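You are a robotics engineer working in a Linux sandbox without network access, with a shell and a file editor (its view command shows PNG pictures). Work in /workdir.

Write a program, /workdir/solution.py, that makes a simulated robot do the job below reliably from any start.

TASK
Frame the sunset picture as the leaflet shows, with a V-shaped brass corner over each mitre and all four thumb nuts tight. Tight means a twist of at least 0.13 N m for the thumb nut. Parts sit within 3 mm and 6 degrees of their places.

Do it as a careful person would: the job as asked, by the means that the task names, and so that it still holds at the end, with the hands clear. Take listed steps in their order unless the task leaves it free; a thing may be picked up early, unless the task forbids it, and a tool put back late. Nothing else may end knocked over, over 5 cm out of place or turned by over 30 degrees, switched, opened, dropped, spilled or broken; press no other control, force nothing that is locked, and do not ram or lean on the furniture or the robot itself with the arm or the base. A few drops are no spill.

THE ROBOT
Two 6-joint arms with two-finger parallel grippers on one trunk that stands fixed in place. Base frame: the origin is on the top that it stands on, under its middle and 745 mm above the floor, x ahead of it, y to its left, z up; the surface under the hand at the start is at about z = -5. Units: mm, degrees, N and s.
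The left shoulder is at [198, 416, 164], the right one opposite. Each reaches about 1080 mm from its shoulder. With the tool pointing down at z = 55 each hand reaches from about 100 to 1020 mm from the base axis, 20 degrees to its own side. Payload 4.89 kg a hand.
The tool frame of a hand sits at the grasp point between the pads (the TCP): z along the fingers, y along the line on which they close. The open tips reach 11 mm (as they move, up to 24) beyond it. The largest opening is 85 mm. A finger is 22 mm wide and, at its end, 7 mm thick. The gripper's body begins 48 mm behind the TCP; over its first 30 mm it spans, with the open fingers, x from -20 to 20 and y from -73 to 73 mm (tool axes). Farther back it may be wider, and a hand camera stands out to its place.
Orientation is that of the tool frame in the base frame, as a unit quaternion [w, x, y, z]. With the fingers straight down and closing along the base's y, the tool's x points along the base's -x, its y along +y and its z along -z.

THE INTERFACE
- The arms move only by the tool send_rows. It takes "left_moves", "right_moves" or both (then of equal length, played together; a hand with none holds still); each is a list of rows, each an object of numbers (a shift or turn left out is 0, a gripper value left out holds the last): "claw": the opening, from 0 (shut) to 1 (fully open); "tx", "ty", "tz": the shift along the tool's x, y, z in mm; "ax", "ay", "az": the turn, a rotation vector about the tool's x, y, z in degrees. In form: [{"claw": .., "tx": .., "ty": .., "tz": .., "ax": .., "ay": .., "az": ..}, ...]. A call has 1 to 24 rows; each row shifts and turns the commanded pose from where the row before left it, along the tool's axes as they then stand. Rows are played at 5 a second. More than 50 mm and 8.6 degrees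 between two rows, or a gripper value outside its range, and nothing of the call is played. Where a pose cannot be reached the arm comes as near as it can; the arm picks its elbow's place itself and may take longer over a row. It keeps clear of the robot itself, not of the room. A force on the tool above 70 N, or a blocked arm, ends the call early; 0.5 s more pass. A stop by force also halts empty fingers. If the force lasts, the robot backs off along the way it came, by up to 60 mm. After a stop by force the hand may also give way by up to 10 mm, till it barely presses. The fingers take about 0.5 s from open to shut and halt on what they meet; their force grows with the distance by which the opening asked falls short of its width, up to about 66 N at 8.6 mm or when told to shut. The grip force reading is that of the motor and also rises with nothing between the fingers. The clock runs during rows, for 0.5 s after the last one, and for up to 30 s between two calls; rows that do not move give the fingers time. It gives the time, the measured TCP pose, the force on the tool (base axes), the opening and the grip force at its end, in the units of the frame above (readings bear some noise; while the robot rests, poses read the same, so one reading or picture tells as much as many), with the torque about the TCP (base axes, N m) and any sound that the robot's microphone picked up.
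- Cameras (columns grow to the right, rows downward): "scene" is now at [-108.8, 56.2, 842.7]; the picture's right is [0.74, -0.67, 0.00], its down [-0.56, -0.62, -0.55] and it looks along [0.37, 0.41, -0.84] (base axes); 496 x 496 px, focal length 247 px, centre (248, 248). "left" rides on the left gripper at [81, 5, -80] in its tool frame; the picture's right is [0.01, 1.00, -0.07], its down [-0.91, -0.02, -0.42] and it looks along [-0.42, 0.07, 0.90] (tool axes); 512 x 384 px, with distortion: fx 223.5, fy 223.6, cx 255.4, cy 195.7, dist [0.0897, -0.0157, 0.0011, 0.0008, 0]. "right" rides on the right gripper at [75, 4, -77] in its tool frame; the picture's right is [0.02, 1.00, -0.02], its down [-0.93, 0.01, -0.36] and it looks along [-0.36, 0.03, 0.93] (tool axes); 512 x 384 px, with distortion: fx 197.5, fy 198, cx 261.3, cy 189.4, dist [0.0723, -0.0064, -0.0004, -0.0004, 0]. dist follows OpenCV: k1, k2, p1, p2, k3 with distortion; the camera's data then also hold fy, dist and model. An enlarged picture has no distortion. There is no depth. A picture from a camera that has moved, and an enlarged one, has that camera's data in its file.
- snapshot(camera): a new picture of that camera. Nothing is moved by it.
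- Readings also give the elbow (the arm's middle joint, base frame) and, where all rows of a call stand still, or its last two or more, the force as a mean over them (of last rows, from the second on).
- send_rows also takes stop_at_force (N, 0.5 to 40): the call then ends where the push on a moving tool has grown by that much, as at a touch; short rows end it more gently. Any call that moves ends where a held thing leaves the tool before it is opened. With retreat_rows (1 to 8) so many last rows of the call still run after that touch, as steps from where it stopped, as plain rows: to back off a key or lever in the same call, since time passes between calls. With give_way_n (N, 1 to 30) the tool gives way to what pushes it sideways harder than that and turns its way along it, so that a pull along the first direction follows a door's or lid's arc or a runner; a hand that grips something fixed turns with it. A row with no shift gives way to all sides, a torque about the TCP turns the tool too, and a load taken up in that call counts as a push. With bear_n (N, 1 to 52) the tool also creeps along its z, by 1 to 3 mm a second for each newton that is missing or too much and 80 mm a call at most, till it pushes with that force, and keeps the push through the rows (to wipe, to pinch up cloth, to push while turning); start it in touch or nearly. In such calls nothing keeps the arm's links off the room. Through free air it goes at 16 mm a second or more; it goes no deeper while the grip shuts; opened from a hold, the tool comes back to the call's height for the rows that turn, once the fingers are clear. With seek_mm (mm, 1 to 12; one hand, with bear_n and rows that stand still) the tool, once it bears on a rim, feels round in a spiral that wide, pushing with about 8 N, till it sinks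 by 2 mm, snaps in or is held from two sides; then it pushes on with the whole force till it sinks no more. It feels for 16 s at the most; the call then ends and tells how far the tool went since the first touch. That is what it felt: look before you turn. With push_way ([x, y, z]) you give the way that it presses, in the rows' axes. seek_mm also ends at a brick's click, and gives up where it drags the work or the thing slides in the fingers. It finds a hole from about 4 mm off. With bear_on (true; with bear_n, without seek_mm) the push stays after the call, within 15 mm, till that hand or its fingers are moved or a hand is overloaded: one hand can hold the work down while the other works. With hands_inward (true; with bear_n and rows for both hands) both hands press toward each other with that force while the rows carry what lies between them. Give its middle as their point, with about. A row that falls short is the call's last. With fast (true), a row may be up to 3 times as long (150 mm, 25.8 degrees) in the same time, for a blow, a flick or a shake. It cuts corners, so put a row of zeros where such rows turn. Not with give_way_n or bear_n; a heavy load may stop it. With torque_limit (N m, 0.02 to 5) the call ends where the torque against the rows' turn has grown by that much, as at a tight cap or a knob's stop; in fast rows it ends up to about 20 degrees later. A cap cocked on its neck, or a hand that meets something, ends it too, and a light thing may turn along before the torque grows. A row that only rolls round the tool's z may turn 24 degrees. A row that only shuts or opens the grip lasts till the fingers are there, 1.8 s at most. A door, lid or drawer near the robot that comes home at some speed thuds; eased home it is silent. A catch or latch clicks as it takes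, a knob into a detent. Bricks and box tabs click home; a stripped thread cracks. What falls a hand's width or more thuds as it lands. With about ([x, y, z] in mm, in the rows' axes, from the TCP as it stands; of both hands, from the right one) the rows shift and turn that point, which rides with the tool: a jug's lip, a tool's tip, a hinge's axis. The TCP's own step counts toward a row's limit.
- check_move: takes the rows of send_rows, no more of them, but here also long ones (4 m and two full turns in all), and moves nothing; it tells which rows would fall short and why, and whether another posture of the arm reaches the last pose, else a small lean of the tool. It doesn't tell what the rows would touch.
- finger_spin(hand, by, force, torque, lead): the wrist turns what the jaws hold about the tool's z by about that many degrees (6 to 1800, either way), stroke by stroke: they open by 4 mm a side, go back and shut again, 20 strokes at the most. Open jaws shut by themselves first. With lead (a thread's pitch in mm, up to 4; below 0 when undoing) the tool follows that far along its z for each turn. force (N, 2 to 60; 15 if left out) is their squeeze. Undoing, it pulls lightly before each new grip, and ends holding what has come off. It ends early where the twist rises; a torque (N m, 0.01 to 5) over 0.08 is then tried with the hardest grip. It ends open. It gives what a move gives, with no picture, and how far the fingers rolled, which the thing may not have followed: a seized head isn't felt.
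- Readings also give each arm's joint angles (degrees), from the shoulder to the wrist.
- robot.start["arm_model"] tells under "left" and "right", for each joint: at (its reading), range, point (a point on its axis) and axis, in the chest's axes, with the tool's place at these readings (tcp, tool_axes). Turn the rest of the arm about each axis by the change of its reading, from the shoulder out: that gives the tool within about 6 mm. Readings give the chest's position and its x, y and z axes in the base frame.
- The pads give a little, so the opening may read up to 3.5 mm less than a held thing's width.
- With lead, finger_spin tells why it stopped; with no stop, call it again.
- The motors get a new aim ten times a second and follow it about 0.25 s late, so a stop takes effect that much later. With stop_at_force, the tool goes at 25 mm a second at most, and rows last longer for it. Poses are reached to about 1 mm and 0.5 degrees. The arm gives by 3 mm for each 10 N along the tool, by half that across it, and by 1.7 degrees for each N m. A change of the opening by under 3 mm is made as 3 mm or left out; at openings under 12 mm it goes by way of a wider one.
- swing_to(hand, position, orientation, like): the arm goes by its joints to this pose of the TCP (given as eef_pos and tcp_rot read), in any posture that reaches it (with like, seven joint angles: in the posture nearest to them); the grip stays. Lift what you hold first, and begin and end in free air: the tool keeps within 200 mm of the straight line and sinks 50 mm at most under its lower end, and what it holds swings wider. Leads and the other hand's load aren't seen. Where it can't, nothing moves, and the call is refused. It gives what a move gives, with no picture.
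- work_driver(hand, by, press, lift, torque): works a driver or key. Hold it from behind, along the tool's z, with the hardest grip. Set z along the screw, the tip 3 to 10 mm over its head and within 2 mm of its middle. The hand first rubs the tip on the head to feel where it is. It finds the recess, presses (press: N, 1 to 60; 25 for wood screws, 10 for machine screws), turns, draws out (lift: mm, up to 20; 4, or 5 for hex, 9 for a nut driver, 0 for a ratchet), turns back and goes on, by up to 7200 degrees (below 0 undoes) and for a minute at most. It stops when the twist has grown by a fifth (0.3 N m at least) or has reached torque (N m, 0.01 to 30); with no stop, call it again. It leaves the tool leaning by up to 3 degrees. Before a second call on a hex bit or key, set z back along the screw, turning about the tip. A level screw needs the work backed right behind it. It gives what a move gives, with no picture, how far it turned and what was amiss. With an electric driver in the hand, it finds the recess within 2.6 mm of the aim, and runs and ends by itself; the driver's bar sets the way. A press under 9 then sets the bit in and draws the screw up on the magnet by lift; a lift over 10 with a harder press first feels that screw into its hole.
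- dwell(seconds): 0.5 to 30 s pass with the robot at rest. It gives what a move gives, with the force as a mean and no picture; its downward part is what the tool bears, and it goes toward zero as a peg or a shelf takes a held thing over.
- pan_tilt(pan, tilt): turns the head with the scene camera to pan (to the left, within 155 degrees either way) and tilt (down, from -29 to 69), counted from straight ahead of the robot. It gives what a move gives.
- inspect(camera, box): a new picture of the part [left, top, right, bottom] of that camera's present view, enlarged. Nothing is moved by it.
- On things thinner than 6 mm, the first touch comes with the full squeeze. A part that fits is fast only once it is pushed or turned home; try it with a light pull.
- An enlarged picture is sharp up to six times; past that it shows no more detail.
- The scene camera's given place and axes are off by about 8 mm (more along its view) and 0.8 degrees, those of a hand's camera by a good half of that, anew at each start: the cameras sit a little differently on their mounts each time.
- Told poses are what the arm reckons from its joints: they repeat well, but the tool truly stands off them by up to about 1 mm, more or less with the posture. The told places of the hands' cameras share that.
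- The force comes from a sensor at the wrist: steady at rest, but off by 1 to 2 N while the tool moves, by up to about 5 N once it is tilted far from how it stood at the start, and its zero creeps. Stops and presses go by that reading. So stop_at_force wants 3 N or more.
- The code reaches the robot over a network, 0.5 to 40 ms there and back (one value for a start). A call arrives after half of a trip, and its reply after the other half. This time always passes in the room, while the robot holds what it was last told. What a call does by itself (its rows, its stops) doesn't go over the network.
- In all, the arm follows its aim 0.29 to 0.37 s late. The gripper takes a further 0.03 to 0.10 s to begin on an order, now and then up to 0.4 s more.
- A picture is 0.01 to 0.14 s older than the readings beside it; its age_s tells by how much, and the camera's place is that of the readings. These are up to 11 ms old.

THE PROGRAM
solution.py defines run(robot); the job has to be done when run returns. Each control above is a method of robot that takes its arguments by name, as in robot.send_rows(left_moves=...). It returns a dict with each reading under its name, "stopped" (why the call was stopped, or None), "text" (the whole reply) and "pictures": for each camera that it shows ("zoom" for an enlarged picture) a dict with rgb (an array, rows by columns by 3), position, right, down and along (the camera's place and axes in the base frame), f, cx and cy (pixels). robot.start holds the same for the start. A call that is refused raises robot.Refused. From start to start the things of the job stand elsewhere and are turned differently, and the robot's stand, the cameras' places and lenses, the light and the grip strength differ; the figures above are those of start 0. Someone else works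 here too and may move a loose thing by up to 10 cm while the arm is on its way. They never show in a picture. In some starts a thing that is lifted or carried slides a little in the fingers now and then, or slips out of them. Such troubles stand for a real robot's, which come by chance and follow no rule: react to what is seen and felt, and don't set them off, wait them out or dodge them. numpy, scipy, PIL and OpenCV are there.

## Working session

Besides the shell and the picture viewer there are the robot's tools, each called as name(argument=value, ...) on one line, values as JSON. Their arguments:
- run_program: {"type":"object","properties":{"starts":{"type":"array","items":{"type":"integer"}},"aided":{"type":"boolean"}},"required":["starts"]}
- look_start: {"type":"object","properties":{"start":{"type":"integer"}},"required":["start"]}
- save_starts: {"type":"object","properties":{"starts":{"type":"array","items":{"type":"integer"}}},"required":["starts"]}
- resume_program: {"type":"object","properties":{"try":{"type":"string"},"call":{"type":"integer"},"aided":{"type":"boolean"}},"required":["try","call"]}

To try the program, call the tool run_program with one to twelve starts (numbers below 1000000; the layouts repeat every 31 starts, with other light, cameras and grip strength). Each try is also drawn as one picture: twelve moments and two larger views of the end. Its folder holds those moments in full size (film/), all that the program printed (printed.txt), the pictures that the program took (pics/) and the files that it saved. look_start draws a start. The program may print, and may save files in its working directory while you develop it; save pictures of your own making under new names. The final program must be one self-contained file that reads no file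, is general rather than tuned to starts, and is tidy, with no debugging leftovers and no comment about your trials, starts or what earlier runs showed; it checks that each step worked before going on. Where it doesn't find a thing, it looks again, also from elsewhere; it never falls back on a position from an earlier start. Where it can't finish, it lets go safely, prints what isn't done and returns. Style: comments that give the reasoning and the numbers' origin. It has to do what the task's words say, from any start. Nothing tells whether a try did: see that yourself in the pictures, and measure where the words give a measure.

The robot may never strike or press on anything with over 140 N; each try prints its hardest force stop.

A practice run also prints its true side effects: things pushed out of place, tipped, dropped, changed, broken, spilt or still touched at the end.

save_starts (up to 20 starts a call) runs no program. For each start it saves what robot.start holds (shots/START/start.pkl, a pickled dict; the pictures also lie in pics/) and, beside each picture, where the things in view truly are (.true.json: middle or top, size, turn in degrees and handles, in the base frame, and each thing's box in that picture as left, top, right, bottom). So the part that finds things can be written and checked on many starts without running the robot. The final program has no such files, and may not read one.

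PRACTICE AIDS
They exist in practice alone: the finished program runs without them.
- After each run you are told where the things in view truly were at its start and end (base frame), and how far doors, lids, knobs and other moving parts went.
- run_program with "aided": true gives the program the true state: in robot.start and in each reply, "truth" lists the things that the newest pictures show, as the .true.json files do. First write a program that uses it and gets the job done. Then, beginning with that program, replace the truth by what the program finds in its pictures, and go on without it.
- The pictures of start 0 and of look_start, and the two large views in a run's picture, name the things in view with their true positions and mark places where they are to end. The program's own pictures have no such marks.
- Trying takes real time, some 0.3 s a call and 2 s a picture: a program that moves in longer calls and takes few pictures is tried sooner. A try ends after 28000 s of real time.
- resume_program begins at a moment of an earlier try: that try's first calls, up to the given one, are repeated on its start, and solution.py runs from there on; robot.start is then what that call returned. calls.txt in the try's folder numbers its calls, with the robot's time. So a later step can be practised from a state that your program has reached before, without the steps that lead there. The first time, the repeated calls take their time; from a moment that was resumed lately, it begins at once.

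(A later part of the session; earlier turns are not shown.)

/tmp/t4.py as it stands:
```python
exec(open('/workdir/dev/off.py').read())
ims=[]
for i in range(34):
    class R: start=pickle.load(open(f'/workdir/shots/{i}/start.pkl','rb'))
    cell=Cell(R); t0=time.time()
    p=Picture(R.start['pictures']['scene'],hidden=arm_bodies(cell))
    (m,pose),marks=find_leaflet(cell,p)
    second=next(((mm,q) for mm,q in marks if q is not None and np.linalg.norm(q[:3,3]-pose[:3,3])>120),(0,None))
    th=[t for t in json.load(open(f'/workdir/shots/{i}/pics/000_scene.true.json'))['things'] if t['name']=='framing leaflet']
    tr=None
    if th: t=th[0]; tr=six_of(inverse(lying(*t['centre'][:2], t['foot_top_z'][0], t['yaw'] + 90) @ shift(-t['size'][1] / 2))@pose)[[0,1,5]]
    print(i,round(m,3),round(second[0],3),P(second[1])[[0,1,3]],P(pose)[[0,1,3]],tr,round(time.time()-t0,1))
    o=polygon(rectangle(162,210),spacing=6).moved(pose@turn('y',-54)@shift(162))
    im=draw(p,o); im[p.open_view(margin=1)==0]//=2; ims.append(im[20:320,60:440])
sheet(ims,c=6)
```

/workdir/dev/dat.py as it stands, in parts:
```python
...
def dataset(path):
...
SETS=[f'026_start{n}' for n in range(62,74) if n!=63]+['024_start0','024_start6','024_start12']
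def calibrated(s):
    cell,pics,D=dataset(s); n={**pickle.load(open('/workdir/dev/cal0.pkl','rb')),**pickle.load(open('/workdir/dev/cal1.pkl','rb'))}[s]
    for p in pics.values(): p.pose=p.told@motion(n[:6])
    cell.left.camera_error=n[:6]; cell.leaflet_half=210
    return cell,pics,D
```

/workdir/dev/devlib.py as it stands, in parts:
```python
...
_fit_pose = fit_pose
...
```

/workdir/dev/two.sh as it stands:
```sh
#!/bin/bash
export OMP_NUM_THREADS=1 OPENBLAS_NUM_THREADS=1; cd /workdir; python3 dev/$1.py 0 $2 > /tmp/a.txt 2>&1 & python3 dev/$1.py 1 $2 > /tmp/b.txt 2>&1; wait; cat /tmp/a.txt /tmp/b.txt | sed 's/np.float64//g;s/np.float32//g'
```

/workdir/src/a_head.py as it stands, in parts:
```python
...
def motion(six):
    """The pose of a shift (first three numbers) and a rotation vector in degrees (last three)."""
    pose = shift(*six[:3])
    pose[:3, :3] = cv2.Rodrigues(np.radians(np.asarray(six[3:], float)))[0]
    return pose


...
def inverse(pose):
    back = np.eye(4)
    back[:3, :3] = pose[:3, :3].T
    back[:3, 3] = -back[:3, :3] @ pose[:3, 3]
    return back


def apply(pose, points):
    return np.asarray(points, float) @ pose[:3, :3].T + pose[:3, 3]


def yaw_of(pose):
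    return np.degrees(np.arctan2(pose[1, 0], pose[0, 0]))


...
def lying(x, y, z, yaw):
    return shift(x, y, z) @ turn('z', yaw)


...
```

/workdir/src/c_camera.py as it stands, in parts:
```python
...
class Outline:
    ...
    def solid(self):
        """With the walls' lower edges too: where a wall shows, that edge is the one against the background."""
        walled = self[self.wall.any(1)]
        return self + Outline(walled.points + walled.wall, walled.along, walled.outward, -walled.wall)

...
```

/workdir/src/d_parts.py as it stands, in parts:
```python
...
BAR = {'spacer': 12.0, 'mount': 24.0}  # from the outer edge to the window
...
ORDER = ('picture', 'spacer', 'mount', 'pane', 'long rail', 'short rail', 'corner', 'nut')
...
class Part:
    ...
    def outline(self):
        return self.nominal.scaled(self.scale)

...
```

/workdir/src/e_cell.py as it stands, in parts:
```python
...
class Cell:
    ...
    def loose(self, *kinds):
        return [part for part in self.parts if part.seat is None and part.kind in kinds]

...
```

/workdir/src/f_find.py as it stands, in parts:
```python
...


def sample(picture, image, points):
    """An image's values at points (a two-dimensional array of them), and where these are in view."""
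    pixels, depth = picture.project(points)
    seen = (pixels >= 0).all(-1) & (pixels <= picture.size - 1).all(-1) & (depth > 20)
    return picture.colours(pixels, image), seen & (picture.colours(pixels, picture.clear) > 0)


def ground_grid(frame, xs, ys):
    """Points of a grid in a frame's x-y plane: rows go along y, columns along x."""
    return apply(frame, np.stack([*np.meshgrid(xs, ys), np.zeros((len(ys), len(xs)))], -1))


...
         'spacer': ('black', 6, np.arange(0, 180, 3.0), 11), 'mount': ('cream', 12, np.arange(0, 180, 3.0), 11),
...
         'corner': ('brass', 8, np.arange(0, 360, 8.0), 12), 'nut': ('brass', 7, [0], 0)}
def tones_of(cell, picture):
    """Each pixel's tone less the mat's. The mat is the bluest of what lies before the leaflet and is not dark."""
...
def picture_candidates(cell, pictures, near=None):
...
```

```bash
        """The least room that the arm, and what it holds, has to the room and to the other arm (once it is parked)."""
        centres, radii, link = arm.chain.spheres(joints), arm.chain.radii, arm.chain.link
        other = self.other(arm)
        theirs = other.chain.spheres(other.parking if parked else other.joints)
        points = apply(arm.chain.forward(joints), np.r_[load, [[0, 0, 15]]])

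        def gap(a, a_radii, b, b_radii):
            return np.min(np.linalg.norm(a[:, None] - b, axis=2) - np.reshape(a_radii, (-1, 1)) - b_radii)

        return min(np.min(self.room_distance(centres) - radii + 25 * (link == 0)),  # the rack may stand close to the base
                   np.min((centres[:, 2] - radii)[(link > 0) & (link < 5)]) - self.table - 55,
                   gap(centres, radii, theirs, other.chain.radii) - 15,
                   gap(centres[link == 5], radii[link == 5], centres[link < 2], radii[link < 2]),
                   gap(points, 0, centres[link < 3], radii[link < 3]), gap(points, 0, theirs, other.chain.radii),
                   np.min(self.room_distance(points)) + 10)

    def ease(self, arm, poses, load=NOTHING):
        """How comfortable a run of poses is: its least clearance in mm or slack in thirds of a degree; 30 is plenty."""
        joints, least = arm.chain.solve(poses[0]), 30.0
        for pose in poses:
            joints = None if joints is None else arm.chain.follow(pose, joints)
            if joints is None:
                return -99.0
            least = min(least, self.clearance(arm, joints, load, parked=True), 3 * arm.chain.slack(joints))
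        return least

    # Ways

    def raised(self, arm, pose, height):
        """The pose, lifted if need be till the fingers and what they hold are this high over the table."""
        lowest = apply(pose, np.r_[arm.load, [[0, 0, 24]]])[:, 2].min()
        return shift(z=max(0, self.table + height - lowest)) @ pose

    def way(self, arm, goal, height, straight, radius):
        """Joint angles along a way: up to `height`, out to `radius` from the arm's base, across in a straight line or
        by the joints, and in and down to the goal. None where the arm cannot follow."""
        chain = arm.chain
        tops = [self.raised(arm, pose, height) for pose in (arm.aim, goal)]
        spokes = [(pose[:3, 3] - chain.base)[:2] for pose in tops]
        ends = [shift(*unit(spoke) * max(0, radius - np.linalg.norm(spoke))) @ top for spoke, top in zip(spokes, tops)]
        path = [chain.follow(arm.aim, arm.joints)]

        def extend(a, b):
            distance, angle = apart(a, b)
            count = int(max(distance / 40, angle / 8)) + 1
            for i in range(count if distance + angle > 0.5 else 0):
                if path[-1] is not None:
                    path.append(chain.follow(between(a, b, (i + 1) / count), path[-1]))

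        extend(arm.aim, tops[0])
        extend(tops[0], ends[0])
        if straight:
            extend(*ends)
        else:
            first, last = path[-1], chain.solve(goal)
            last = chain.follow(ends[1], last)
            if first is None or last is None:
                return None
            poses = [chain.forward(first + share * (last - first)) for share in np.linspace(0, 1, 9)]
            length, angle = np.sum([apart(a, b) for a, b in zip(poses, poses[1:])], axis=0)
            count = int(max(length / 42, angle / 7.8)) + 1
            for share in np.arange(1, count + 1) / count:  # the joints' way may sag: keep it up
                joints = first + share * (last - first)
                path.append(chain.follow(self.raised(arm, chain.forward(joints), height), joints))
        extend(ends[1], tops[1])
        extend(tops[1], goal)
        return None if any(joints is None or chain.slack(joints) < -3 for joints in path[1:]) else path

    def travel(self, arm, goal, opening=None):
        """Takes the lowest way to the goal that keeps 20 mm clear of everything, or as clear as its ends are."""
        last = arm.chain.solve(goal)
        if last is None:
            raise Trouble(f'the {arm.name} arm does not reach {goal[:3, 3].round()}')
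        half = (arm.opening if opening is None else opening) / 2 + 7
        load = np.r_[arm.load, [[0, -half, 15], [0, half, 15]]]
        wanted = min(20, self.clearance(arm, arm.joints, load) - 2, self.clearance(arm, last, load) - 2)
        ways = []
        for height, radius, straight in itertools.product((CARRY, 130, 200, 300), (0, 340), (True, False)):
            path = self.way(arm, goal, max(height, self.carry), straight, radius)
            if path is None:
                continue
            gap = min((self.clearance(arm, a + share * (b - a), load)
                       for a, b in zip(path, path[1:]) for share in (1 / 3, 2 / 3, 1)), default=wanted)
            if gap >= min(wanted, 3):
                ways.append((gap, [arm.chain.forward(joints) for joints in path[1:-1]] + [goal]))
            if gap >= wanted:
                break
        if not ways:
            raise Trouble(f'the {arm.name} arm finds no clear way to {goal[:3, 3].round()}')
        poses = max(ways, key=lambda way: way[0])[1]
        if len(arm.load):  # start and stop gently with a part in the hand
            poses = [between(arm.aim, poses[0], 0.3), *poses[:-1], between(([arm.aim] + poses)[-2], goal, 0.7), goal]
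        arm.play(poses, opening)
        distance, angle = apart(arm.pose, goal)
        if distance > 6 or angle > 3:
            raise Trouble(f'the {arm.name} arm ended {distance:.0f} mm and {angle:.0f} degrees off its aim')

    def draw_in(self, arm):
        """Straight back toward its base and up: the one move that is safe before the room is known."""
        away = unit((arm.aim[:3, 3] - arm.chain.base)[:2])
        goal = lying(*(arm.chain.base[:2] + PARKED[0] * away), PARKED[1], yaw_of(arm.aim @ DOWN)) @ DOWN
        arm.line(goal, 45, opening=85)
        arm.parking = arm.joints

    def choose_parking(self, arm):
        """An arm waits drawn in, and swung outward as far as the wall lets it: 120 degrees take even its shoulder,
        which sticks out sideways, out of the other arm's way."""
        side, azimuth = (1 if arm is self.left else -1), self.heading(arm, arm.chain.forward(arm.parking)[:3, 3])
        for swing in np.arange(side * azimuth, 125, 5):
            joints = arm.chain.solve(lying(*arm.chain.base[:2], PARKED[1], side * swing) @ shift(x=PARKED[0]) @ DOWN)
            if joints is None or np.min(self.leaflet_distance(arm.chain.spheres(joints)) - arm.chain.radii) < 110:
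                break
            arm.parking = joints

    def park(self, arm):
        if np.abs(arm.joints - arm.parking).max() > 3:
            self.travel(arm, arm.chain.forward(arm.parking), opening=85)

    def change_to(self, arm):
        self.park(self.other(arm))
        self.working = arm

    def heading(self, arm, point):
        """The yaw at which the hand's camera is on the side of the arm's own base."""
        return np.degrees(np.arctan2(*(point - arm.chain.base)[1::-1]))

    # Pictures

    def arm_bodies(self, looking=None):
        """The arms and the head's stand as small convex bodies, to mask them in pictures."""
        ball = unit(np.array([p for p in itertools.product((-1, 0, 1), repeat=3) if any(p)], float))[::2]
        spheres, grippers = POLE[:14], []
        for arm in (self.left, self.right):
            keep = arm.chain.link < (5 if arm is looking else 6)
            spheres += zip(arm.chain.spheres(arm.joints)[keep], arm.chain.radii[keep])
            grippers += gripper_bodies(arm.pose, arm.opening)
        return [centre + 1.15 * radius * np.r_[ball, -ball] for centre, radius in spheres] + grippers

    def look(self, arm):
        arm.play([arm.aim])  # a picture is older than the readings, so the arm has to have stood a moment
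        data = self.call('snapshot', camera=arm.name)['pictures'][arm.name]
        arm.note_mount(data)
        return Picture(data, arm.camera_error, gripper_bodies(arm.pose, arm.opening))

    def enlarge(self, arm, picture, points, margin):
        """An enlarged picture of where these points lie in one just taken, with a margin in mm round them."""
        points = np.reshape(points, (-1, 1, 3)) + box_corners((-margin, -margin, 0), (margin, margin, 0))
        pixels = np.clip(picture.project(points.reshape(-1, 3))[0], 0, picture.size - 1)
        low, high = pixels.min(0), pixels.max(0)
        half = np.clip(((high - low + 16) / picture.size).max(), 1 / 6, 1) * picture.size / 2  # sharp up to 6 times
        middle = np.clip((low + high) / 2, half, picture.size - half)
        box = np.r_[middle - half, middle + half].astype(int).tolist()
        return Picture(self.call('inspect', camera=arm.name, box=box)['pictures']['zoom'], arm.camera_error, picture.hidden)

    def view(self, arm, point, height, directions=None):
        """A list with one picture of a point, taken this high over it from the first of the directions (yaw, lean) that
        leaves the arm room; empty if none does. The point shows 10 degrees over the middle, since the fingers take up
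        the picture's lower part. At a lean of 15 degrees it is straight below the camera."""
        if directions is None:
            yaw = self.heading(arm, point) + 70 * self.attempt
            directions = directions_of(yaw + np.array([0, 180, -90, 90, -45, 45]), (12, -5, 28, -22, 45))
        for yaw, lean in directions:
            tool = turn('z', yaw) @ turn('y', lean) @ DOWN
            camera = tool @ arm.mount
            sight = camera[:3, :3] @ [0, -0.174, 0.985]
            pose = shift(*(point - camera[:3, 3] + sight * height / sight[2])) @ tool
            if self.ease(arm, [pose], arm.load) > 20:
                try:
                    self.travel(arm, pose, opening=None if len(arm.load) else 85)
                except NoWay:
                    continue
                picture = self.look(arm)
                picture.hidden = self.arm_bodies(arm)
                return [picture]
        return []


def directions_of(yaws, leans):
    return [(yaw, lean) for lean in leans for yaw in yaws]

E
sed -i "s/raise Trouble(f'the {arm.name} arm does not reach/raise NoWay(f'the {arm.name} arm does not reach/; s/raise Trouble(f'the {arm.name} arm finds no/raise NoWay(f'the {arm.name} arm finds no/" src/e_cell.py
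python3 - <<'E'
s=open('/workdir/src/a_head.py').read()
s=s.replace('''the text says how."""
''','''the text says how."""


class NoWay(Trouble):
    """An arm cannot get to a pose; it has not moved."""
''')
open('/workdir/src/a_head.py','w').write(s)
E
cat > src/f_find.py <<'E'

# ---------------------------------------------------------------------------------------------------------------------
# Finding things. Pictures are laid on a level plane at the height of a thing's top, and its shape is slid over that.

def best_first(items):
    return sorted(items, key=lambda item: -item[0])


def sample(picture, image, points):
    """An image's values at points (a two-dimensional array of them), and where these are in view."""
    pixels, depth = picture.project(points)
    seen = (pixels >= 0).all(-1) & (pixels <= picture.size - 1).all(-1) & (depth > 20)
    return picture.colours(pixels, image), seen & (picture.colours(pixels, picture.clear) > 0)


def ground_grid(frame, xs, ys):
    """Points of a grid in a frame's x-y plane: rows go along y, columns along x."""
    return apply(frame, np.stack([*np.meshgrid(xs, ys), np.zeros((len(ys), len(xs)))], -1))


class Map:
    """Per-picture images merged on a level grid. Near and steep views count most; what no picture shows is zero.

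    With `around` (mm) each value is taken against its surroundings and kept within 1, so that faint shapes count too."""

    def __init__(self, pictures, images, frame, half, step, around=None):
        self.frame, self.step = frame, step
        self.xs, self.ys = (np.arange(-h, h + 0.1, step) for h in half)
        self.points = ground_grid(frame, self.xs, self.ys)
        total = weights = np.zeros(self.points.shape[:2])
        for picture, image in zip(pictures, images):
            values, seen = sample(picture, image, self.points)
            if around:
                mean, share = (cv2.GaussianBlur(np.float32(a), (0, 0), around / step) for a in (values * seen, seen))
                values = np.clip(values - mean / np.maximum(share, 1e-3), -1, 1)
            ray = picture.place - self.points
            weight = seen * (1000 * ray[..., 2] / np.sum(ray * ray, -1)) ** 4
            total, weights = total + weight * values, weights + weight
        self.seen = weights > 0
        self.values = np.float32(total / np.maximum(weights, 1e-12))

    def at(self, points):
        cells = np.float32((apply(inverse(self.frame), points)[None, :, :2] - [self.xs[0], self.ys[0]]) / self.step)
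        return cv2.remap(self.values, cells[..., 0], cells[..., 1], cv2.INTER_LINEAR)[0]

    def slide(self, plus, minus, yaws, least):
        """(score, pose) of the best places for a pattern: the mean under its `plus` less that under its `minus` points."""
        size = int(np.linalg.norm(np.r_[plus, minus][:, :2], axis=1).max() / self.step) + 2
        best, turns = np.full(self.values.shape, -np.inf, np.float32), np.zeros(self.values.shape)
        for yaw in yaws:
            kernel = np.zeros((2 * size + 1,) * 2, np.float32)
            for points, sign in ((plus, 1), (minus, -1)):
                columns, rows = (np.round(apply(turn('z', yaw), points)[:, :2] / self.step).astype(int) + size).T
                np.add.at(kernel, (rows, columns), sign / len(points))
            scores = cv2.filter2D(self.values, -1, kernel, borderType=cv2.BORDER_CONSTANT)
            turns[scores > best] = yaw
            best = np.maximum(best, scores)
        rows, columns = np.nonzero((best == maximum_filter(best, 1 + 2 * int(8 / self.step))) & (best > least))
        return best_first((float(best[row, column]), self.frame @ lying(self.xs[column], self.ys[row], 0, turns[row, column]))
                          for row, column in zip(rows, columns))


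def best_supported(pictures, outline, poses):
    """(support, pose) for the one of these poses at which the pictures' edges run best along an outline; 1 is perfect.

    The edges are grouped by the way they face, and the weakest group counts extra: a rail's short ends then tell as much
    as its long sides do, and the end of a bar does not pass for a nut."""
    points = np.array([apply(pose, outline.points) for pose in poses])
    ahead = np.array([apply(pose, outline.points + outline.along) for pose in poses])
    total = weights = np.zeros(points.shape[:2])
    for picture in pictures:
        grain, seen = sample(picture, picture.grain, points)
        step = picture.project(ahead)[0] - picture.project(points)[0]
        (x, y), weight = np.moveaxis(unit(step), -1, 0), seen * np.sum(step * step, -1)
        total, weights = total + weight * (grain[..., 0] * (y * y - x * x) - 2 * grain[..., 1] * x * y), weights + weight
    support = total / (weights + 0.005)
    facing = [outline.outward @ way > 0.7 for way in np.r_[np.eye(3), -np.eye(3)]]
    groups = [support[:, group].mean(1) for group in facing if group.any()]
    marks = (2 * np.mean(groups, 0) + np.min(groups, 0)) / 3
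    return max(marks.max(), 0), poses[marks.argmax()]


# The leaflet tells where the wall is and which way the kit is laid out.

def leaflet_places(cell, pictures):
    """(mark, pose) of what may be the leaflet: its foot is a step from mat to white paper, with drawings behind it."""
    lights = [cv2.blur(np.log(picture.rgb.min(2) + 10), (2, 2)) for picture in pictures]  # white is bright in all colours
    along = np.arange(-190, 191, 5.0)
    foot = np.c_[0 * along, along, 0 * along]
    beyond = np.r_[foot[:12] - [0, 100, 0], foot[-12:] + [0, 100, 0]]  # the mat's own edge would go on there
    places = []
    for picture, light in zip(pictures, lights):
        ground = Map([picture], [light], shift(650, 250, cell.table), (450, 900), 5)
        seen = cv2.erode(np.uint8(ground.seen), np.ones((5, 5)))
        ground.values = seen * np.clip((np.roll(ground.values, -1, 1) - np.roll(ground.values, 1, 1)) / 0.2, -1, 1)
        places += ground.slide(foot, np.r_[beyond, foot - [25, 0, 0]], np.arange(-50, 51, 2.0), 0.25)[:12]
    # The bottom row shows the finished frame twice, dark on white, 104 mm to either side of the middle.
    board = ground_grid(np.eye(4), np.arange(-27.5, 85, 5.0), np.arange(-300, 301, 5.0))
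    up, aside = board[..., 0], board[..., 1]
    board = np.where(up[..., None] > 0, apply(turn('y', -LEAFLET_SLOPE), board), board)
    drawn = (np.abs(np.abs(aside) - 104) < 45) & (np.abs(up - 45) < 28)
    pattern = np.where(up < 0, 0.5, 1.0 - drawn)
    marks = []
    for _, pose in places:
        samples = [sample(picture, light, apply(pose, board)) for picture, light in zip(pictures, lights)]
        for slip in range(-18, 19, 2):
            within, expected = np.roll(np.abs(aside) < 195, slip, 0), np.roll(pattern, slip, 0)
            agreement = area = 0
            for values, seen in samples:
                a, b = values[seen & within], expected[seen & within]
                if len(a) > 300 and b.std() > 0.2:
                    agreement += len(a) * np.mean((a - a.mean()) * (b - b.mean())) / (a.std() + 0.05) / b.std()
                    area += len(a)
            marks.append((agreement / max(area, within.sum()), pose @ shift(y=5.0 * slip)))
    return best_first(marks)


def fit_leaflet(pictures, pose):
    """The pose refined by the foot and the two sloping sides, half the width, and the share of the edges that show."""
    sides = polygon([(250, -210), (0, -210), (0, 210), (250, 210)], spacing=5)  # from outside: the print has edges too
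    sides = sides[sides.points[:, 0] < 249].moved(turn('y', -LEAFLET_SLOPE))

    def outline_at(numbers):
        return sides.scaled(numbers[3]).moved(pose @ lying(*numbers[:2], 0, numbers[2]))

    numbers, share = fit_edges(pictures, outline_at, [0, 0, 0, 1], [15, 30, 3, 0.05], (40, 25, 14, 8, 4), tolerance=4)
    return pose @ lying(*numbers[:2], 0, numbers[2]), 210 * numbers[3], share


# The parts are told by their colour against the mat's, because the white balance differs from picture to picture.

# A tone is lightness, warmth (red against blue) and green (against both), as logarithms. For each material: the ranges
# measured on it, widened, and the weights of the three by which it stands out from what it lies on.
TONES = {'board': (((-1.2, 0.5), (0.15, 0.9), (-0.14, 0.14)), (0, 14, 0)),
         'pine': (((-1.2, 0.6), (0.15, 1.5), (-0.14, 0.4)), (0, 14, 0)),
         'walnut': (((-1.3, 0.25), (0.1, 0.7), (-0.14, 0.02)), (0, 20, -20)),
         'brass': (((-1.2, 1.5), (0.5, 2.5), (0.09, 0.8)), (0, 0, 80)),
         'black': (((-1.6, -0.12), (-0.1, 0.2), (-0.08, 0.08)), (-16, 0, 0)),
         'cream': (((0.1, 1.0), (0.1, 0.4), (-0.05, 0.1)), (14, 0, 0))}
GLARE = ((0.4, 2.0), (0.0, 2.5), (0.0, 0.8))  # brass turns white where it mirrors a lamp
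MAT = ((-0.5, 0.3), (-0.15, 0.1), (-0.05, 0.05))
KIT = (-230.0, 60.0, 380.0, 680.0)  # the area that is searched, from the leaflet's foot: its middle and half sizes
# For each kind: its material, half the width of its face, the turns to try, and the height of its origin.
LOOKS = {'panel': ('board', 14, np.arange(0, 180, 3.0), PANEL[2]), 'rack': ('pine', 10, np.arange(0, 180, 4.0), 0),
         'spacer': ('black', 6, np.arange(0, 180, 3.0), 11), 'mount': ('cream', 12, np.arange(0, 180, 3.0), 11),
         'long rail': ('walnut', 13, np.arange(0, 360, 4.0), 0), 'short rail': ('walnut', 13, np.arange(0, 360, 4.0), 0),
         'corner': ('brass', 8, np.arange(0, 360, 8.0), 12), 'nut': ('brass', 7, [0], 0)}


def tones_of(cell, picture):
    """Each pixel's tone less the mat's. The mat is the bluest of what lies before the leaflet and is not dark."""
    light = np.log(picture.rgb + 6)
    tones = np.dstack([light.mean(2), light[..., 0] - light[..., 2], light[..., 1] - (light[..., 0] + light[..., 2]) / 2])
    values, seen = sample(picture, tones, ground_grid(cell.leaflet, np.arange(-420, -20, 6.0), np.arange(-450, 600, 6.0)))
    values = values[seen] if seen.sum() > 100 else tones.reshape(-1, 3)
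    values = values[values[:, 0] >= np.percentile(values[:, 0], 70) - 0.6]
    return tones - np.median(values[values[:, 1] <= np.percentile(values[:, 1], 30)], axis=0)


def likeness(tones, ranges):
    """From 1 where a pixel's tone is within the ranges to 0 where it is well outside of them."""
    low, high = np.transpose(ranges)
    return np.float32(np.clip(1 - np.max(np.maximum(low - tones, tones - high) / [0.2, 0.1, 0.04], axis=2), 0, 1))


def search_area(cell, height, near):
    if near is None:
        frame, half = cell.leaflet @ shift(*KIT[:2]), KIT[2:]
    else:
        frame, half = shift(*near[:2]), (280, 280)  # a part's own size and the 100 mm that someone may move it by
    frame[2, 3] = cell.table + height
    return frame, half


def candidates(cell, pictures, kind, near=None, outline=None):
    """(mark, pose) of the places whose shape, colour and edges fit this kind of part; the mark goes up to 1."""
    material, width, yaws, under = LOOKS[kind]
    ranges, weights = TONES[material]
    edges = Part(kind, np.eye(4), cell.scale).outline
    outline = edges[edges.wall[:, 2] <= 0] if outline is None else outline
    edges = edges[edges.wall[:, 2] < 0]
    top = edges.points[0, 2]
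    frame, half = search_area(cell, under * cell.scale + top, near)
    tones = [tones_of(cell, picture) for picture in pictures]
    marked = [np.float32(tone @ weights) for tone in tones]
    alike = [likeness(tone, ranges) for tone in tones]
    if material == 'brass':
        marked = [mark + 12 * np.maximum(tone[..., 0] - GLARE[0][0], 0) for mark, tone in zip(marked, tones)]
        alike = [np.maximum(like, likeness(tone, GLARE)) for like, tone in zip(alike, tones)]
    shapes, colours = Map(pictures, marked, frame, half, 2, around=8), Map(pictures, alike, frame, half, 2)
    inner = np.concatenate([edges.points - depth * edges.outward for depth in (3, 6)])
    outer = np.concatenate([edges.points + out * edges.outward for out in (3, 6)])
    face = edges.points - width * edges.outward
    rough = [(score / 2 * colours.at(apply(pose, face)).mean(), pose @ shift(z=-top))
             for score, pose in shapes.slide(inner, outer, yaws, 0.4)[:300] if cell.leaflet_distance(pose[:3, 3]) > 0]
    found = []
    for score, pose in best_first(rough)[:40]:
        for step in ((0, 0, 0, 0.7), (0, 1, 0, 0), (2, 0, 0, 0)):
            support, pose = best_supported(pictures, outline[::2], [pose @ lying(*k * np.array(step)) for k in range(-4, 5)])
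        found.append((score * support * trust(cell, kind, pose), pose))
    return best_first(found)


def trust(cell, kind, pose):
    """Halved each time that a closer look did not bear this place out."""
    return 0.5 ** sum(name == kind and np.linalg.norm(place - pose[:2, 3]) < 20 for name, place in cell.mistaken)


def detect(cell, pictures, kind, near=None):
    """The loose parts of this kind that the pictures show, the likeliest first. Two things cannot lie in one place."""
    known = [cell.panel, *cell.loose(*(name for name in ORDER[:ORDER.index(kind)] if name in LOOKS))]
    found = []
    for mark, pose in candidates(cell, pictures, kind, near):
        part = Part(kind, pose, cell.scale)
        face = apply(pose, part.outline.points - 5 * part.outline.outward)
        if mark > 0.06 and all(np.mean(other.distance(face, axes=2) < 2) < 0.2 for other in known + found):
            found.append(part)
            log('   seen', kind, P(pose), mark) if len(found) < 6 else None
    return found


def picture_candidates(cell, pictures, near=None):
    """(mark, pose) of what may be the upright picture: a block of wood as long as the rack, with a sheet's edges above.

    The sheet hides a different part of the rack in each picture, so these are searched one by one."""
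    s = cell.scale
    frame, half = search_area(cell, RACK[2] * s, near)

    def strip(xs, ys):
        return np.array([(side * x, y, 0) for x in xs for y in ys for side in (-1, 1)]) * s

    wood = strip(range(2, 46, 4), (-4, 0, 4))
    bare = np.r_[strip(range(56, 80, 4), (-4, 0, 4)), strip(range(2, 46, 8), (-30,))]
    blocks = []
    for picture in pictures:
        warm = np.float32(np.clip(tones_of(cell, picture)[..., 1] / 0.3 - 0.5, 0, 1))
        blocks += Map([picture], [warm], frame, half, 3).slide(wood, bare, range(0, 360, 5), 0.5)[:50]
    outline = polygon(rectangle(*SHEET), THICKNESS['picture'] / 2, spacing=8).scaled(s)
    outline = outline[outline.points[:, 1] > (25 - SHEET[1]) * s]
    upright = shift(z=(SLOT_FLOOR - RACK[2] + SHEET[1]) * s) @ turn('x', 90)
    slots = [lying(x, y, 0, yaw) @ upright for x in range(-16, 17, 8) for y in range(-10, 65, 4) for yaw in (-3, 0, 3)]
    found = []
    for score, block in blocks:
        if cell.leaflet_distance(block[:3, 3]) > 20:
            support, pose = best_supported(pictures, outline, [block @ slot for slot in slots])
            for step in ((5, 0, 0, 0, 0, 0), (0, 0, 0.3, 0, 0, 0), (0, 0, 0, 0, 0.2, 0)):  # it may stand off the middle
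                support, pose = best_supported(pictures, outline, [pose @ motion(k * np.array(step)) for k in range(-9, 10)])
            found.append((score * support * trust(cell, 'picture', pose), pose))
    return best_first(found)

E
python3 - <<'E'
s=open('/workdir/src/c_camera.py').read()
s=s.replace("Returns the numbers, the share of the points in view that lie on an edge, and how many are in view.","Returns the numbers, and the share of the points in view that lie on an edge.")
s=s.replace("/ max(in_view, 1), in_view","/ max(in_view, 20)")
s=s.replace("numbers, share, count = fit_edges","numbers, share = fit_edges").replace("@ within, share, count","@ within, share")
open('/workdir/src/c_camera.py','w').write(s)
E
sed -i 's/arm_bodies(cell,arm)/cell.arm_bodies(arm)/' dev/dat.py; sed -i 's/arm_bodies(cell)/cell.arm_bodies()/' dev/lay.py
cat > dev/t4.py <<'E'
exec(open('/workdir/dev/dat.py').read())
M=[]
def log(*a): M.append(a[-1])
for s in SETS[int(sys.argv[1])::2]:
    cell,pics,D=calibrated(s); sv=[p for t,p in pics.items() if t.startswith('survey')]; t0=time.time()
    true=cell.parts; cell.parts=[]; out=[]
    c=picture_candidates(cell,sv); tp=[p for p in true if p.kind=='picture'][0]
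    out.append('pic %d/%d d%d'%(100*c[0][0],100*max(m for m,p in c if apart(p,tp.pose)[0]>15),apart(c[0][1],tp.pose)[0]))
    for kind in ORDER:
        if kind not in LOOKS: continue
        M.clear(); n=len(cell.free_seats(kind)); f=detect(cell,sv,kind); cell.parts+=f[:n]
        e=[min((np.linalg.norm(t.pose[:2,3]-p.pose[:2,3]),abs((yaw_of(t.pose)-yaw_of(p.pose)+90)%(180 if kind in BAR else 360)-90)*(kind!='nut')) for p in f[:n]) for t in true if t.kind==kind]
        out.append('%s %d/%d d%d a%d'%(kind[:3],100*M[:n][-1],100*(M[n] if len(M)>n else 0),*np.max(e,0)))
    print(s[-2:],' | '.join(out),round(time.time()-t0))
E
dev/two.sh t4
```

```text
62 pic 56/32 d2 | spa 38/0 d2 a0 | mou 76/0 d0 a0 | lon 34/13 d2 a1 | sho 32/0 d2 a1 | cor 39/7 d1 a2 | nut 58/10 d2 a0 13
65 pic 64/50 d11 | spa 53/6 d1 a0 | mou 74/0 d2 a0 | lon 38/18 d1 a0 | sho 42/0 d1 a0 | cor 29/7 d2 a2 | nut 29/9 d4 a0 15
67 pic 64/37 d2 | spa 16/9 d173 a89 | mou 12/0 d31 a0 | lon 43/18 d1 a0 | sho 44/0 d0 a0 | cor 29/15 d2 a4 | nut 61/10 d3 a0 14
69 pic 60/60 d14 | spa 18/9 d0 a2 | mou 78/0 d0 a0 | lon 33/17 d2 a1 | sho 38/15 d0 a0 | cor 41/7 d1 a3 | nut 58/0 d2 a0 14
71 pic 46/31 d2 | spa 44/7 d1 a0 | mou 61/0 d1 a0 | lon 40/17 d2 a0 | sho 43/6 d3 a0 | cor 38/6 d2 a4 | nut 46/0 d2 a0 14
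73 pic 71/65 d2 | spa 43/8 d1 a0 | mou 78/0 d1 a0 | lon 23/10 d1 a0 | sho 10/8 d4 a0 | cor 28/9 d1 a1 | nut 55/13 d2 a0 13
t6 pic 64/35 d2 | spa 23/9 d2 a0 | mou 65/0 d1 a0 | lon 30/13 d1 a0 | sho 21/0 d2 a0 | cor 28/8 d1 a2 | nut 48/9 d2 a0 14
64 pic 61/41 d1 | spa 36/7 d1 a0 | mou 79/6 d0 a0 | lon 40/19 d1 a0 | sho 38/0 d1 a0 | cor 38/6 d2 a2 | nut 49/8 d3 a0 13
66 pic 49/41 d3 | spa 22/6 d2 a2 | mou 74/0 d2 a0 | lon 46/17 d1 a0 | sho 41/0 d1 a0 | cor 22/6 d2 a7 | nut 48/10 d3 a0 15
68 pic 65/57 d0 | spa 29/8 d3 a0 | mou 70/0 d0 a0 | lon 27/15 d3 a0 | sho 23/0 d3 a1 | cor 37/0 d4 a4 | nut 48/13 d2 a0 15
70 pic 62/30 d2 | spa 28/6 d1 a0 | mou 83/0 d0 a0 | lon 30/16 d1 a1 | sho 37/6 d1 a0 | cor 33/8 d1 a3 | nut 57/12 d2 a0 13
72 pic 66/43 d0 | spa 47/7 d1 a0 | mou 76/0 d1 a0 | lon 39/16 d0 a0 | sho 36/0 d1 a0 | cor 16/9 d4 a7 | nut 55/10 d2 a0 14
t0 pic 65/38 d1 | spa 37/8 d6 a0 | mou 83/0 d1 a0 | lon 37/18 d1 a0 | sho 35/0 d1 a0 | cor 48/16 d2 a2 | nut 64/9 d2 a0 12
12 pic 60/40 d2 | spa 41/0 d2 a1 | mou 64/0 d2 a0 | lon 29/13 d1 a0 | sho 33/7 d1 a0 | cor 35/12 d2 a2 | nut 59/8 d3 a0 13
```

```bash
cd /workdir; python3 - <<'E'
s=open('/workdir/src/f_find.py').read()
s=s.replace("""         'spacer': ('black', 6, np.arange(0, 180, 3.0), 11), 'mount': ('cream', 12, np.arange(0, 180, 3.0), 11),
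""","""         'mount': ('cream', 12, np.arange(0, 180, 3.0), 11), 'spacer': ('black', 6, np.arange(0, 180, 3.0), 11),
""")
s=s.replace("the height of its origin.\n","the height of its origin. Those that are\n# easier to tell come first.\n")
s=s.replace("*cell.loose(*(name for name in ORDER[:ORDER.index(kind)] if name in LOOKS))]","*cell.loose(*itertools.takewhile(lambda name: name != kind, LOOKS))]")
s=s.replace("""    found = []
    for score, pose in best_first(rough)[:40]:
        for step in ((0, 0, 0, 0.7), (0, 1, 0, 0), (2, 0, 0, 0)):
            support, pose = best_supported(pictures, outline[::2], [pose @ lying(*k * np.array(step)) for k in range(-4, 5)])
""","""    steps = np.diag([2, 1, 1, 1.5, 1.5, 0.7])[[4, 3, 5, 1, 0, 2, 4, 3, 1, 0] if kind in BAR else [5, 1, 0]]  # these may tip
    found = []
    for score, pose in best_first(rough)[:40]:
        for step in steps:
            support, pose = best_supported(pictures, outline[::2], [pose @ motion(k * step) for k in range(-4, 5)])
""")
open('/workdir/src/f_find.py','w').write(s)
E
sed -i "s/for kind in ORDER:/for kind in LOOKS:/; s/if kind not in LOOKS: continue/if kind not in ORDER: continue/" dev/t4.py; dev/two.sh t4 | cut -c1-60
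cat > dev/t12.py <<'E'
# close looks: picture (rack0/1), rack (rack_top), panel from scratch
exec(open('/workdir/dev/dat.py').read())
for s in SETS[int(sys.argv[1])::2]:
    cell,pics,D=calibrated(s); rk=[p for t,p in pics.items() if t in('rack0','rack1')]; tp=cell.loose('picture')[0]; out=[]
    c=picture_candidates(cell,rk,tp.pose[:3,3]); pose,share=_fit_pose(rk,tp.outline.solid()[tp.outline.solid().points[:,1]>-50],c[0][1],(5,1.5,3,1,1.5,.3),(8,4,2,1.2))
    out.append('pic n%d %.2f sh%.2f %s'%(len(rk),c[0][0],share,(apply(inverse(tp.pose)@pose,[0,0,1.5])-[0,0,1.5]).round(1)))
    for p in rk:
        v,seen=sample(p,tones_of(cell,p)[...,1].copy(),ground_grid(tp.pose,np.arange(-70,71,5.),np.arange(-45,46,5.)))
        out.append('%+d %.2f %.2f'%(apply(inverse(tp.pose),p.place)[2],v[seen].mean(),v[seen].std()))
    top=[p for t,p in pics.items() if t=='rack_top']
    if top:
        c=candidates(cell,top,'rack',tp.pose[:3,3]); ol=Part('rack',np.eye(4),cell.scale).outline
        pose,share=_fit_pose(top,ol,c[0][1],(3,3,1e-3,1e-3,1e-3,2),(5,3,1.5)); pane=cell.loose('pane')[0]
        out.append('rack %.2f sh%.2f %s %.1f'%(c[0][0],share,(pose[:2,3]-(tp.centre+pane.centre)[:2]/2).round(1),(yaw_of(pose)-yaw_of(tp.pose)+90)%180-90))
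    cell,pics,D=dataset(s); sv=[p for t,p in pics.items() if t.startswith('survey')]; ts=cell.scale; cell.table=-5; r=[]
    for cell.scale in (.94,1,1.06): r.append((*candidates(cell,sv,'panel')[0],cell.scale))
    m,pose,sc=max(r,key=lambda t:t[0]); out.append('panel %.2f d%d s%.2f/%.2f'%(m,np.linalg.norm((pose-cell.panel.pose)[:2,3]),sc,ts))
    print(s[-2:],' | '.join(out))
E
dev/two.sh t12
```

```text
62 pic 56/32 d2 | mou 76/0 d0 a0 | spa 42/0 d2 a0 | lon 34/1
65 pic 64/50 d11 | mou 74/0 d2 a0 | spa 54/8 d1 a0 | lon 38/
67 pic 64/37 d2 | mou 80/0 d1 a0 | spa 16/8 d2 a3 | lon 43/1
69 pic 60/60 d14 | mou 78/0 d0 a0 | spa 19/10 d0 a0 | lon 33
71 pic 46/31 d2 | mou 61/0 d1 a0 | spa 44/9 d1 a0 | lon 40/1
73 pic 71/65 d2 | mou 78/0 d1 a0 | spa 49/6 d1 a0 | lon 23/1
t6 pic 64/35 d2 | mou 66/0 d1 a1 | spa 24/9 d2 a0 | lon 30/1
64 pic 61/41 d1 | mou 79/6 d0 a0 | spa 36/8 d1 a0 | lon 40/1
66 pic 49/41 d3 | mou 74/0 d2 a0 | spa 23/8 d3 a3 | lon 46/1
68 pic 65/57 d0 | mou 72/0 d0 a1 | spa 29/7 d3 a0 | lon 27/1
70 pic 62/30 d2 | mou 83/0 d0 a0 | spa 28/6 d1 a0 | lon 30/1
72 pic 66/43 d0 | mou 76/0 d0 a0 | spa 46/6 d0 a0 | lon 39/1
t0 pic 65/38 d1 | mou 83/0 d1 a0 | spa 37/7 d6 a0 | lon 37/1
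12 pic 60/40 d2 | mou 68/0 d1 a0 | spa 41/6 d2 a1 | lon 29/1
62 pic n2 0.46 sh0.98 [ 0.2 -7.4  0.4] | -79 0.18 0.01 | +90 0.57 0.36 | rack 0.35 sh0.97 [0.1 0.2] 0.2 | panel 0.61 d5 s1.06/1.05
65 pic n2 0.66 sh0.83 [ 0.6 -4.4  0.1] | +83 0.59 0.31 | -86 0.29 0.02 | rack 0.12 sh0.64 [ 0.7 -0.5] 0.2 | panel 0.46 d2 s0.94/0.97
67 pic n2 0.59 sh0.98 [-0.7 -8.7  0.7] | -83 0.23 0.01 | +86 0.60 0.33 | rack 0.34 sh0.77 [ 0.2 -0.4] 0.1 | panel 0.58 d4 s1.06/1.04
69 pic n2 0.66 sh0.71 [-0.  -3.3 -0.1] | +100 0.55 0.27 | -69 0.26 0.01 | rack 0.31 sh0.69 [ 0.2 -0.5] -0.2 | panel 0.54 d3 s1.00/1.01
71 pic n2 0.72 sh0.84 [ 0.5 -6.7  0.6] | -89 0.21 0.02 | +80 0.57 0.27 | rack 0.22 sh0.86 [ 0.  -0.1] -0.2 | panel 0.49 d10 s1.00/0.96
73 pic n2 0.63 sh0.84 [-0.7 -3.6 -1.3] | +86 0.48 0.30 | -83 0.23 0.01 | rack 0.25 sh0.92 [-1.2  1.1] -0.2 | panel 0.65 d7 s1.00/1.00
t6 pic n2 0.50 sh0.82 [ 1.1 -0.2  0.6] | -191 0.24 0.04 | +203 0.54 0.29 | rack 0.29 sh0.61 [1.4 0. ] -0.1 | panel 0.69 d2 s0.94/0.93
64 pic n2 0.64 sh0.78 [ 0.  -4.3  0.5] | +82 0.61 0.33 | -87 0.29 0.01 | rack 0.35 sh0.70 [ 0.1 -1. ] -0.3 | panel 0.60 d2 s1.06/1.04
66 pic n2 0.60 sh0.83 [ 0.5 -3.4 -0.8] | +77 0.57 0.29 | -91 0.27 0.01 | rack 0.40 sh0.63 [ 0.7 -0.1] -0.8 | panel 0.52 d6 s1.00/0.95
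68 pic n2 0.56 sh0.79 [ 1.5 -4.6 -0.5] | +74 0.48 0.27 | -95 0.24 0.03 | rack 0.22 sh0.92 [ 0.9 -0.3] 0.1 | panel 0.70 d1 s0.94/0.93
70 pic n2 0.54 sh0.83 [-0.4 -3.6 -0. ] | -85 0.22 0.01 | +85 0.54 0.28 | rack 0.22 sh0.85 [-0.2 -0.7] 0.1 | panel 0.37 d0 s1.06/1.00
72 pic n2 0.69 sh0.81 [-0.7 -3.1 -1.5] | +91 0.62 0.35 | -78 0.33 0.02 | panel 0.61 d3 s0.94/0.95
t0 pic n2 0.44 sh0.90 [ 0.1 -2.6  0.1] | -189 0.19 0.01 | +163 0.41 0.25 | rack 0.24 sh0.74 [-0.7 -0.7] 0.6 | panel 0.75 d4 s1.06/1.05
12 pic n1 0.65 sh0.99 [-0.7  0.7  0.1] | +202 0.51 0.31 | panel 0.60 d10 s1.06/1.03
```

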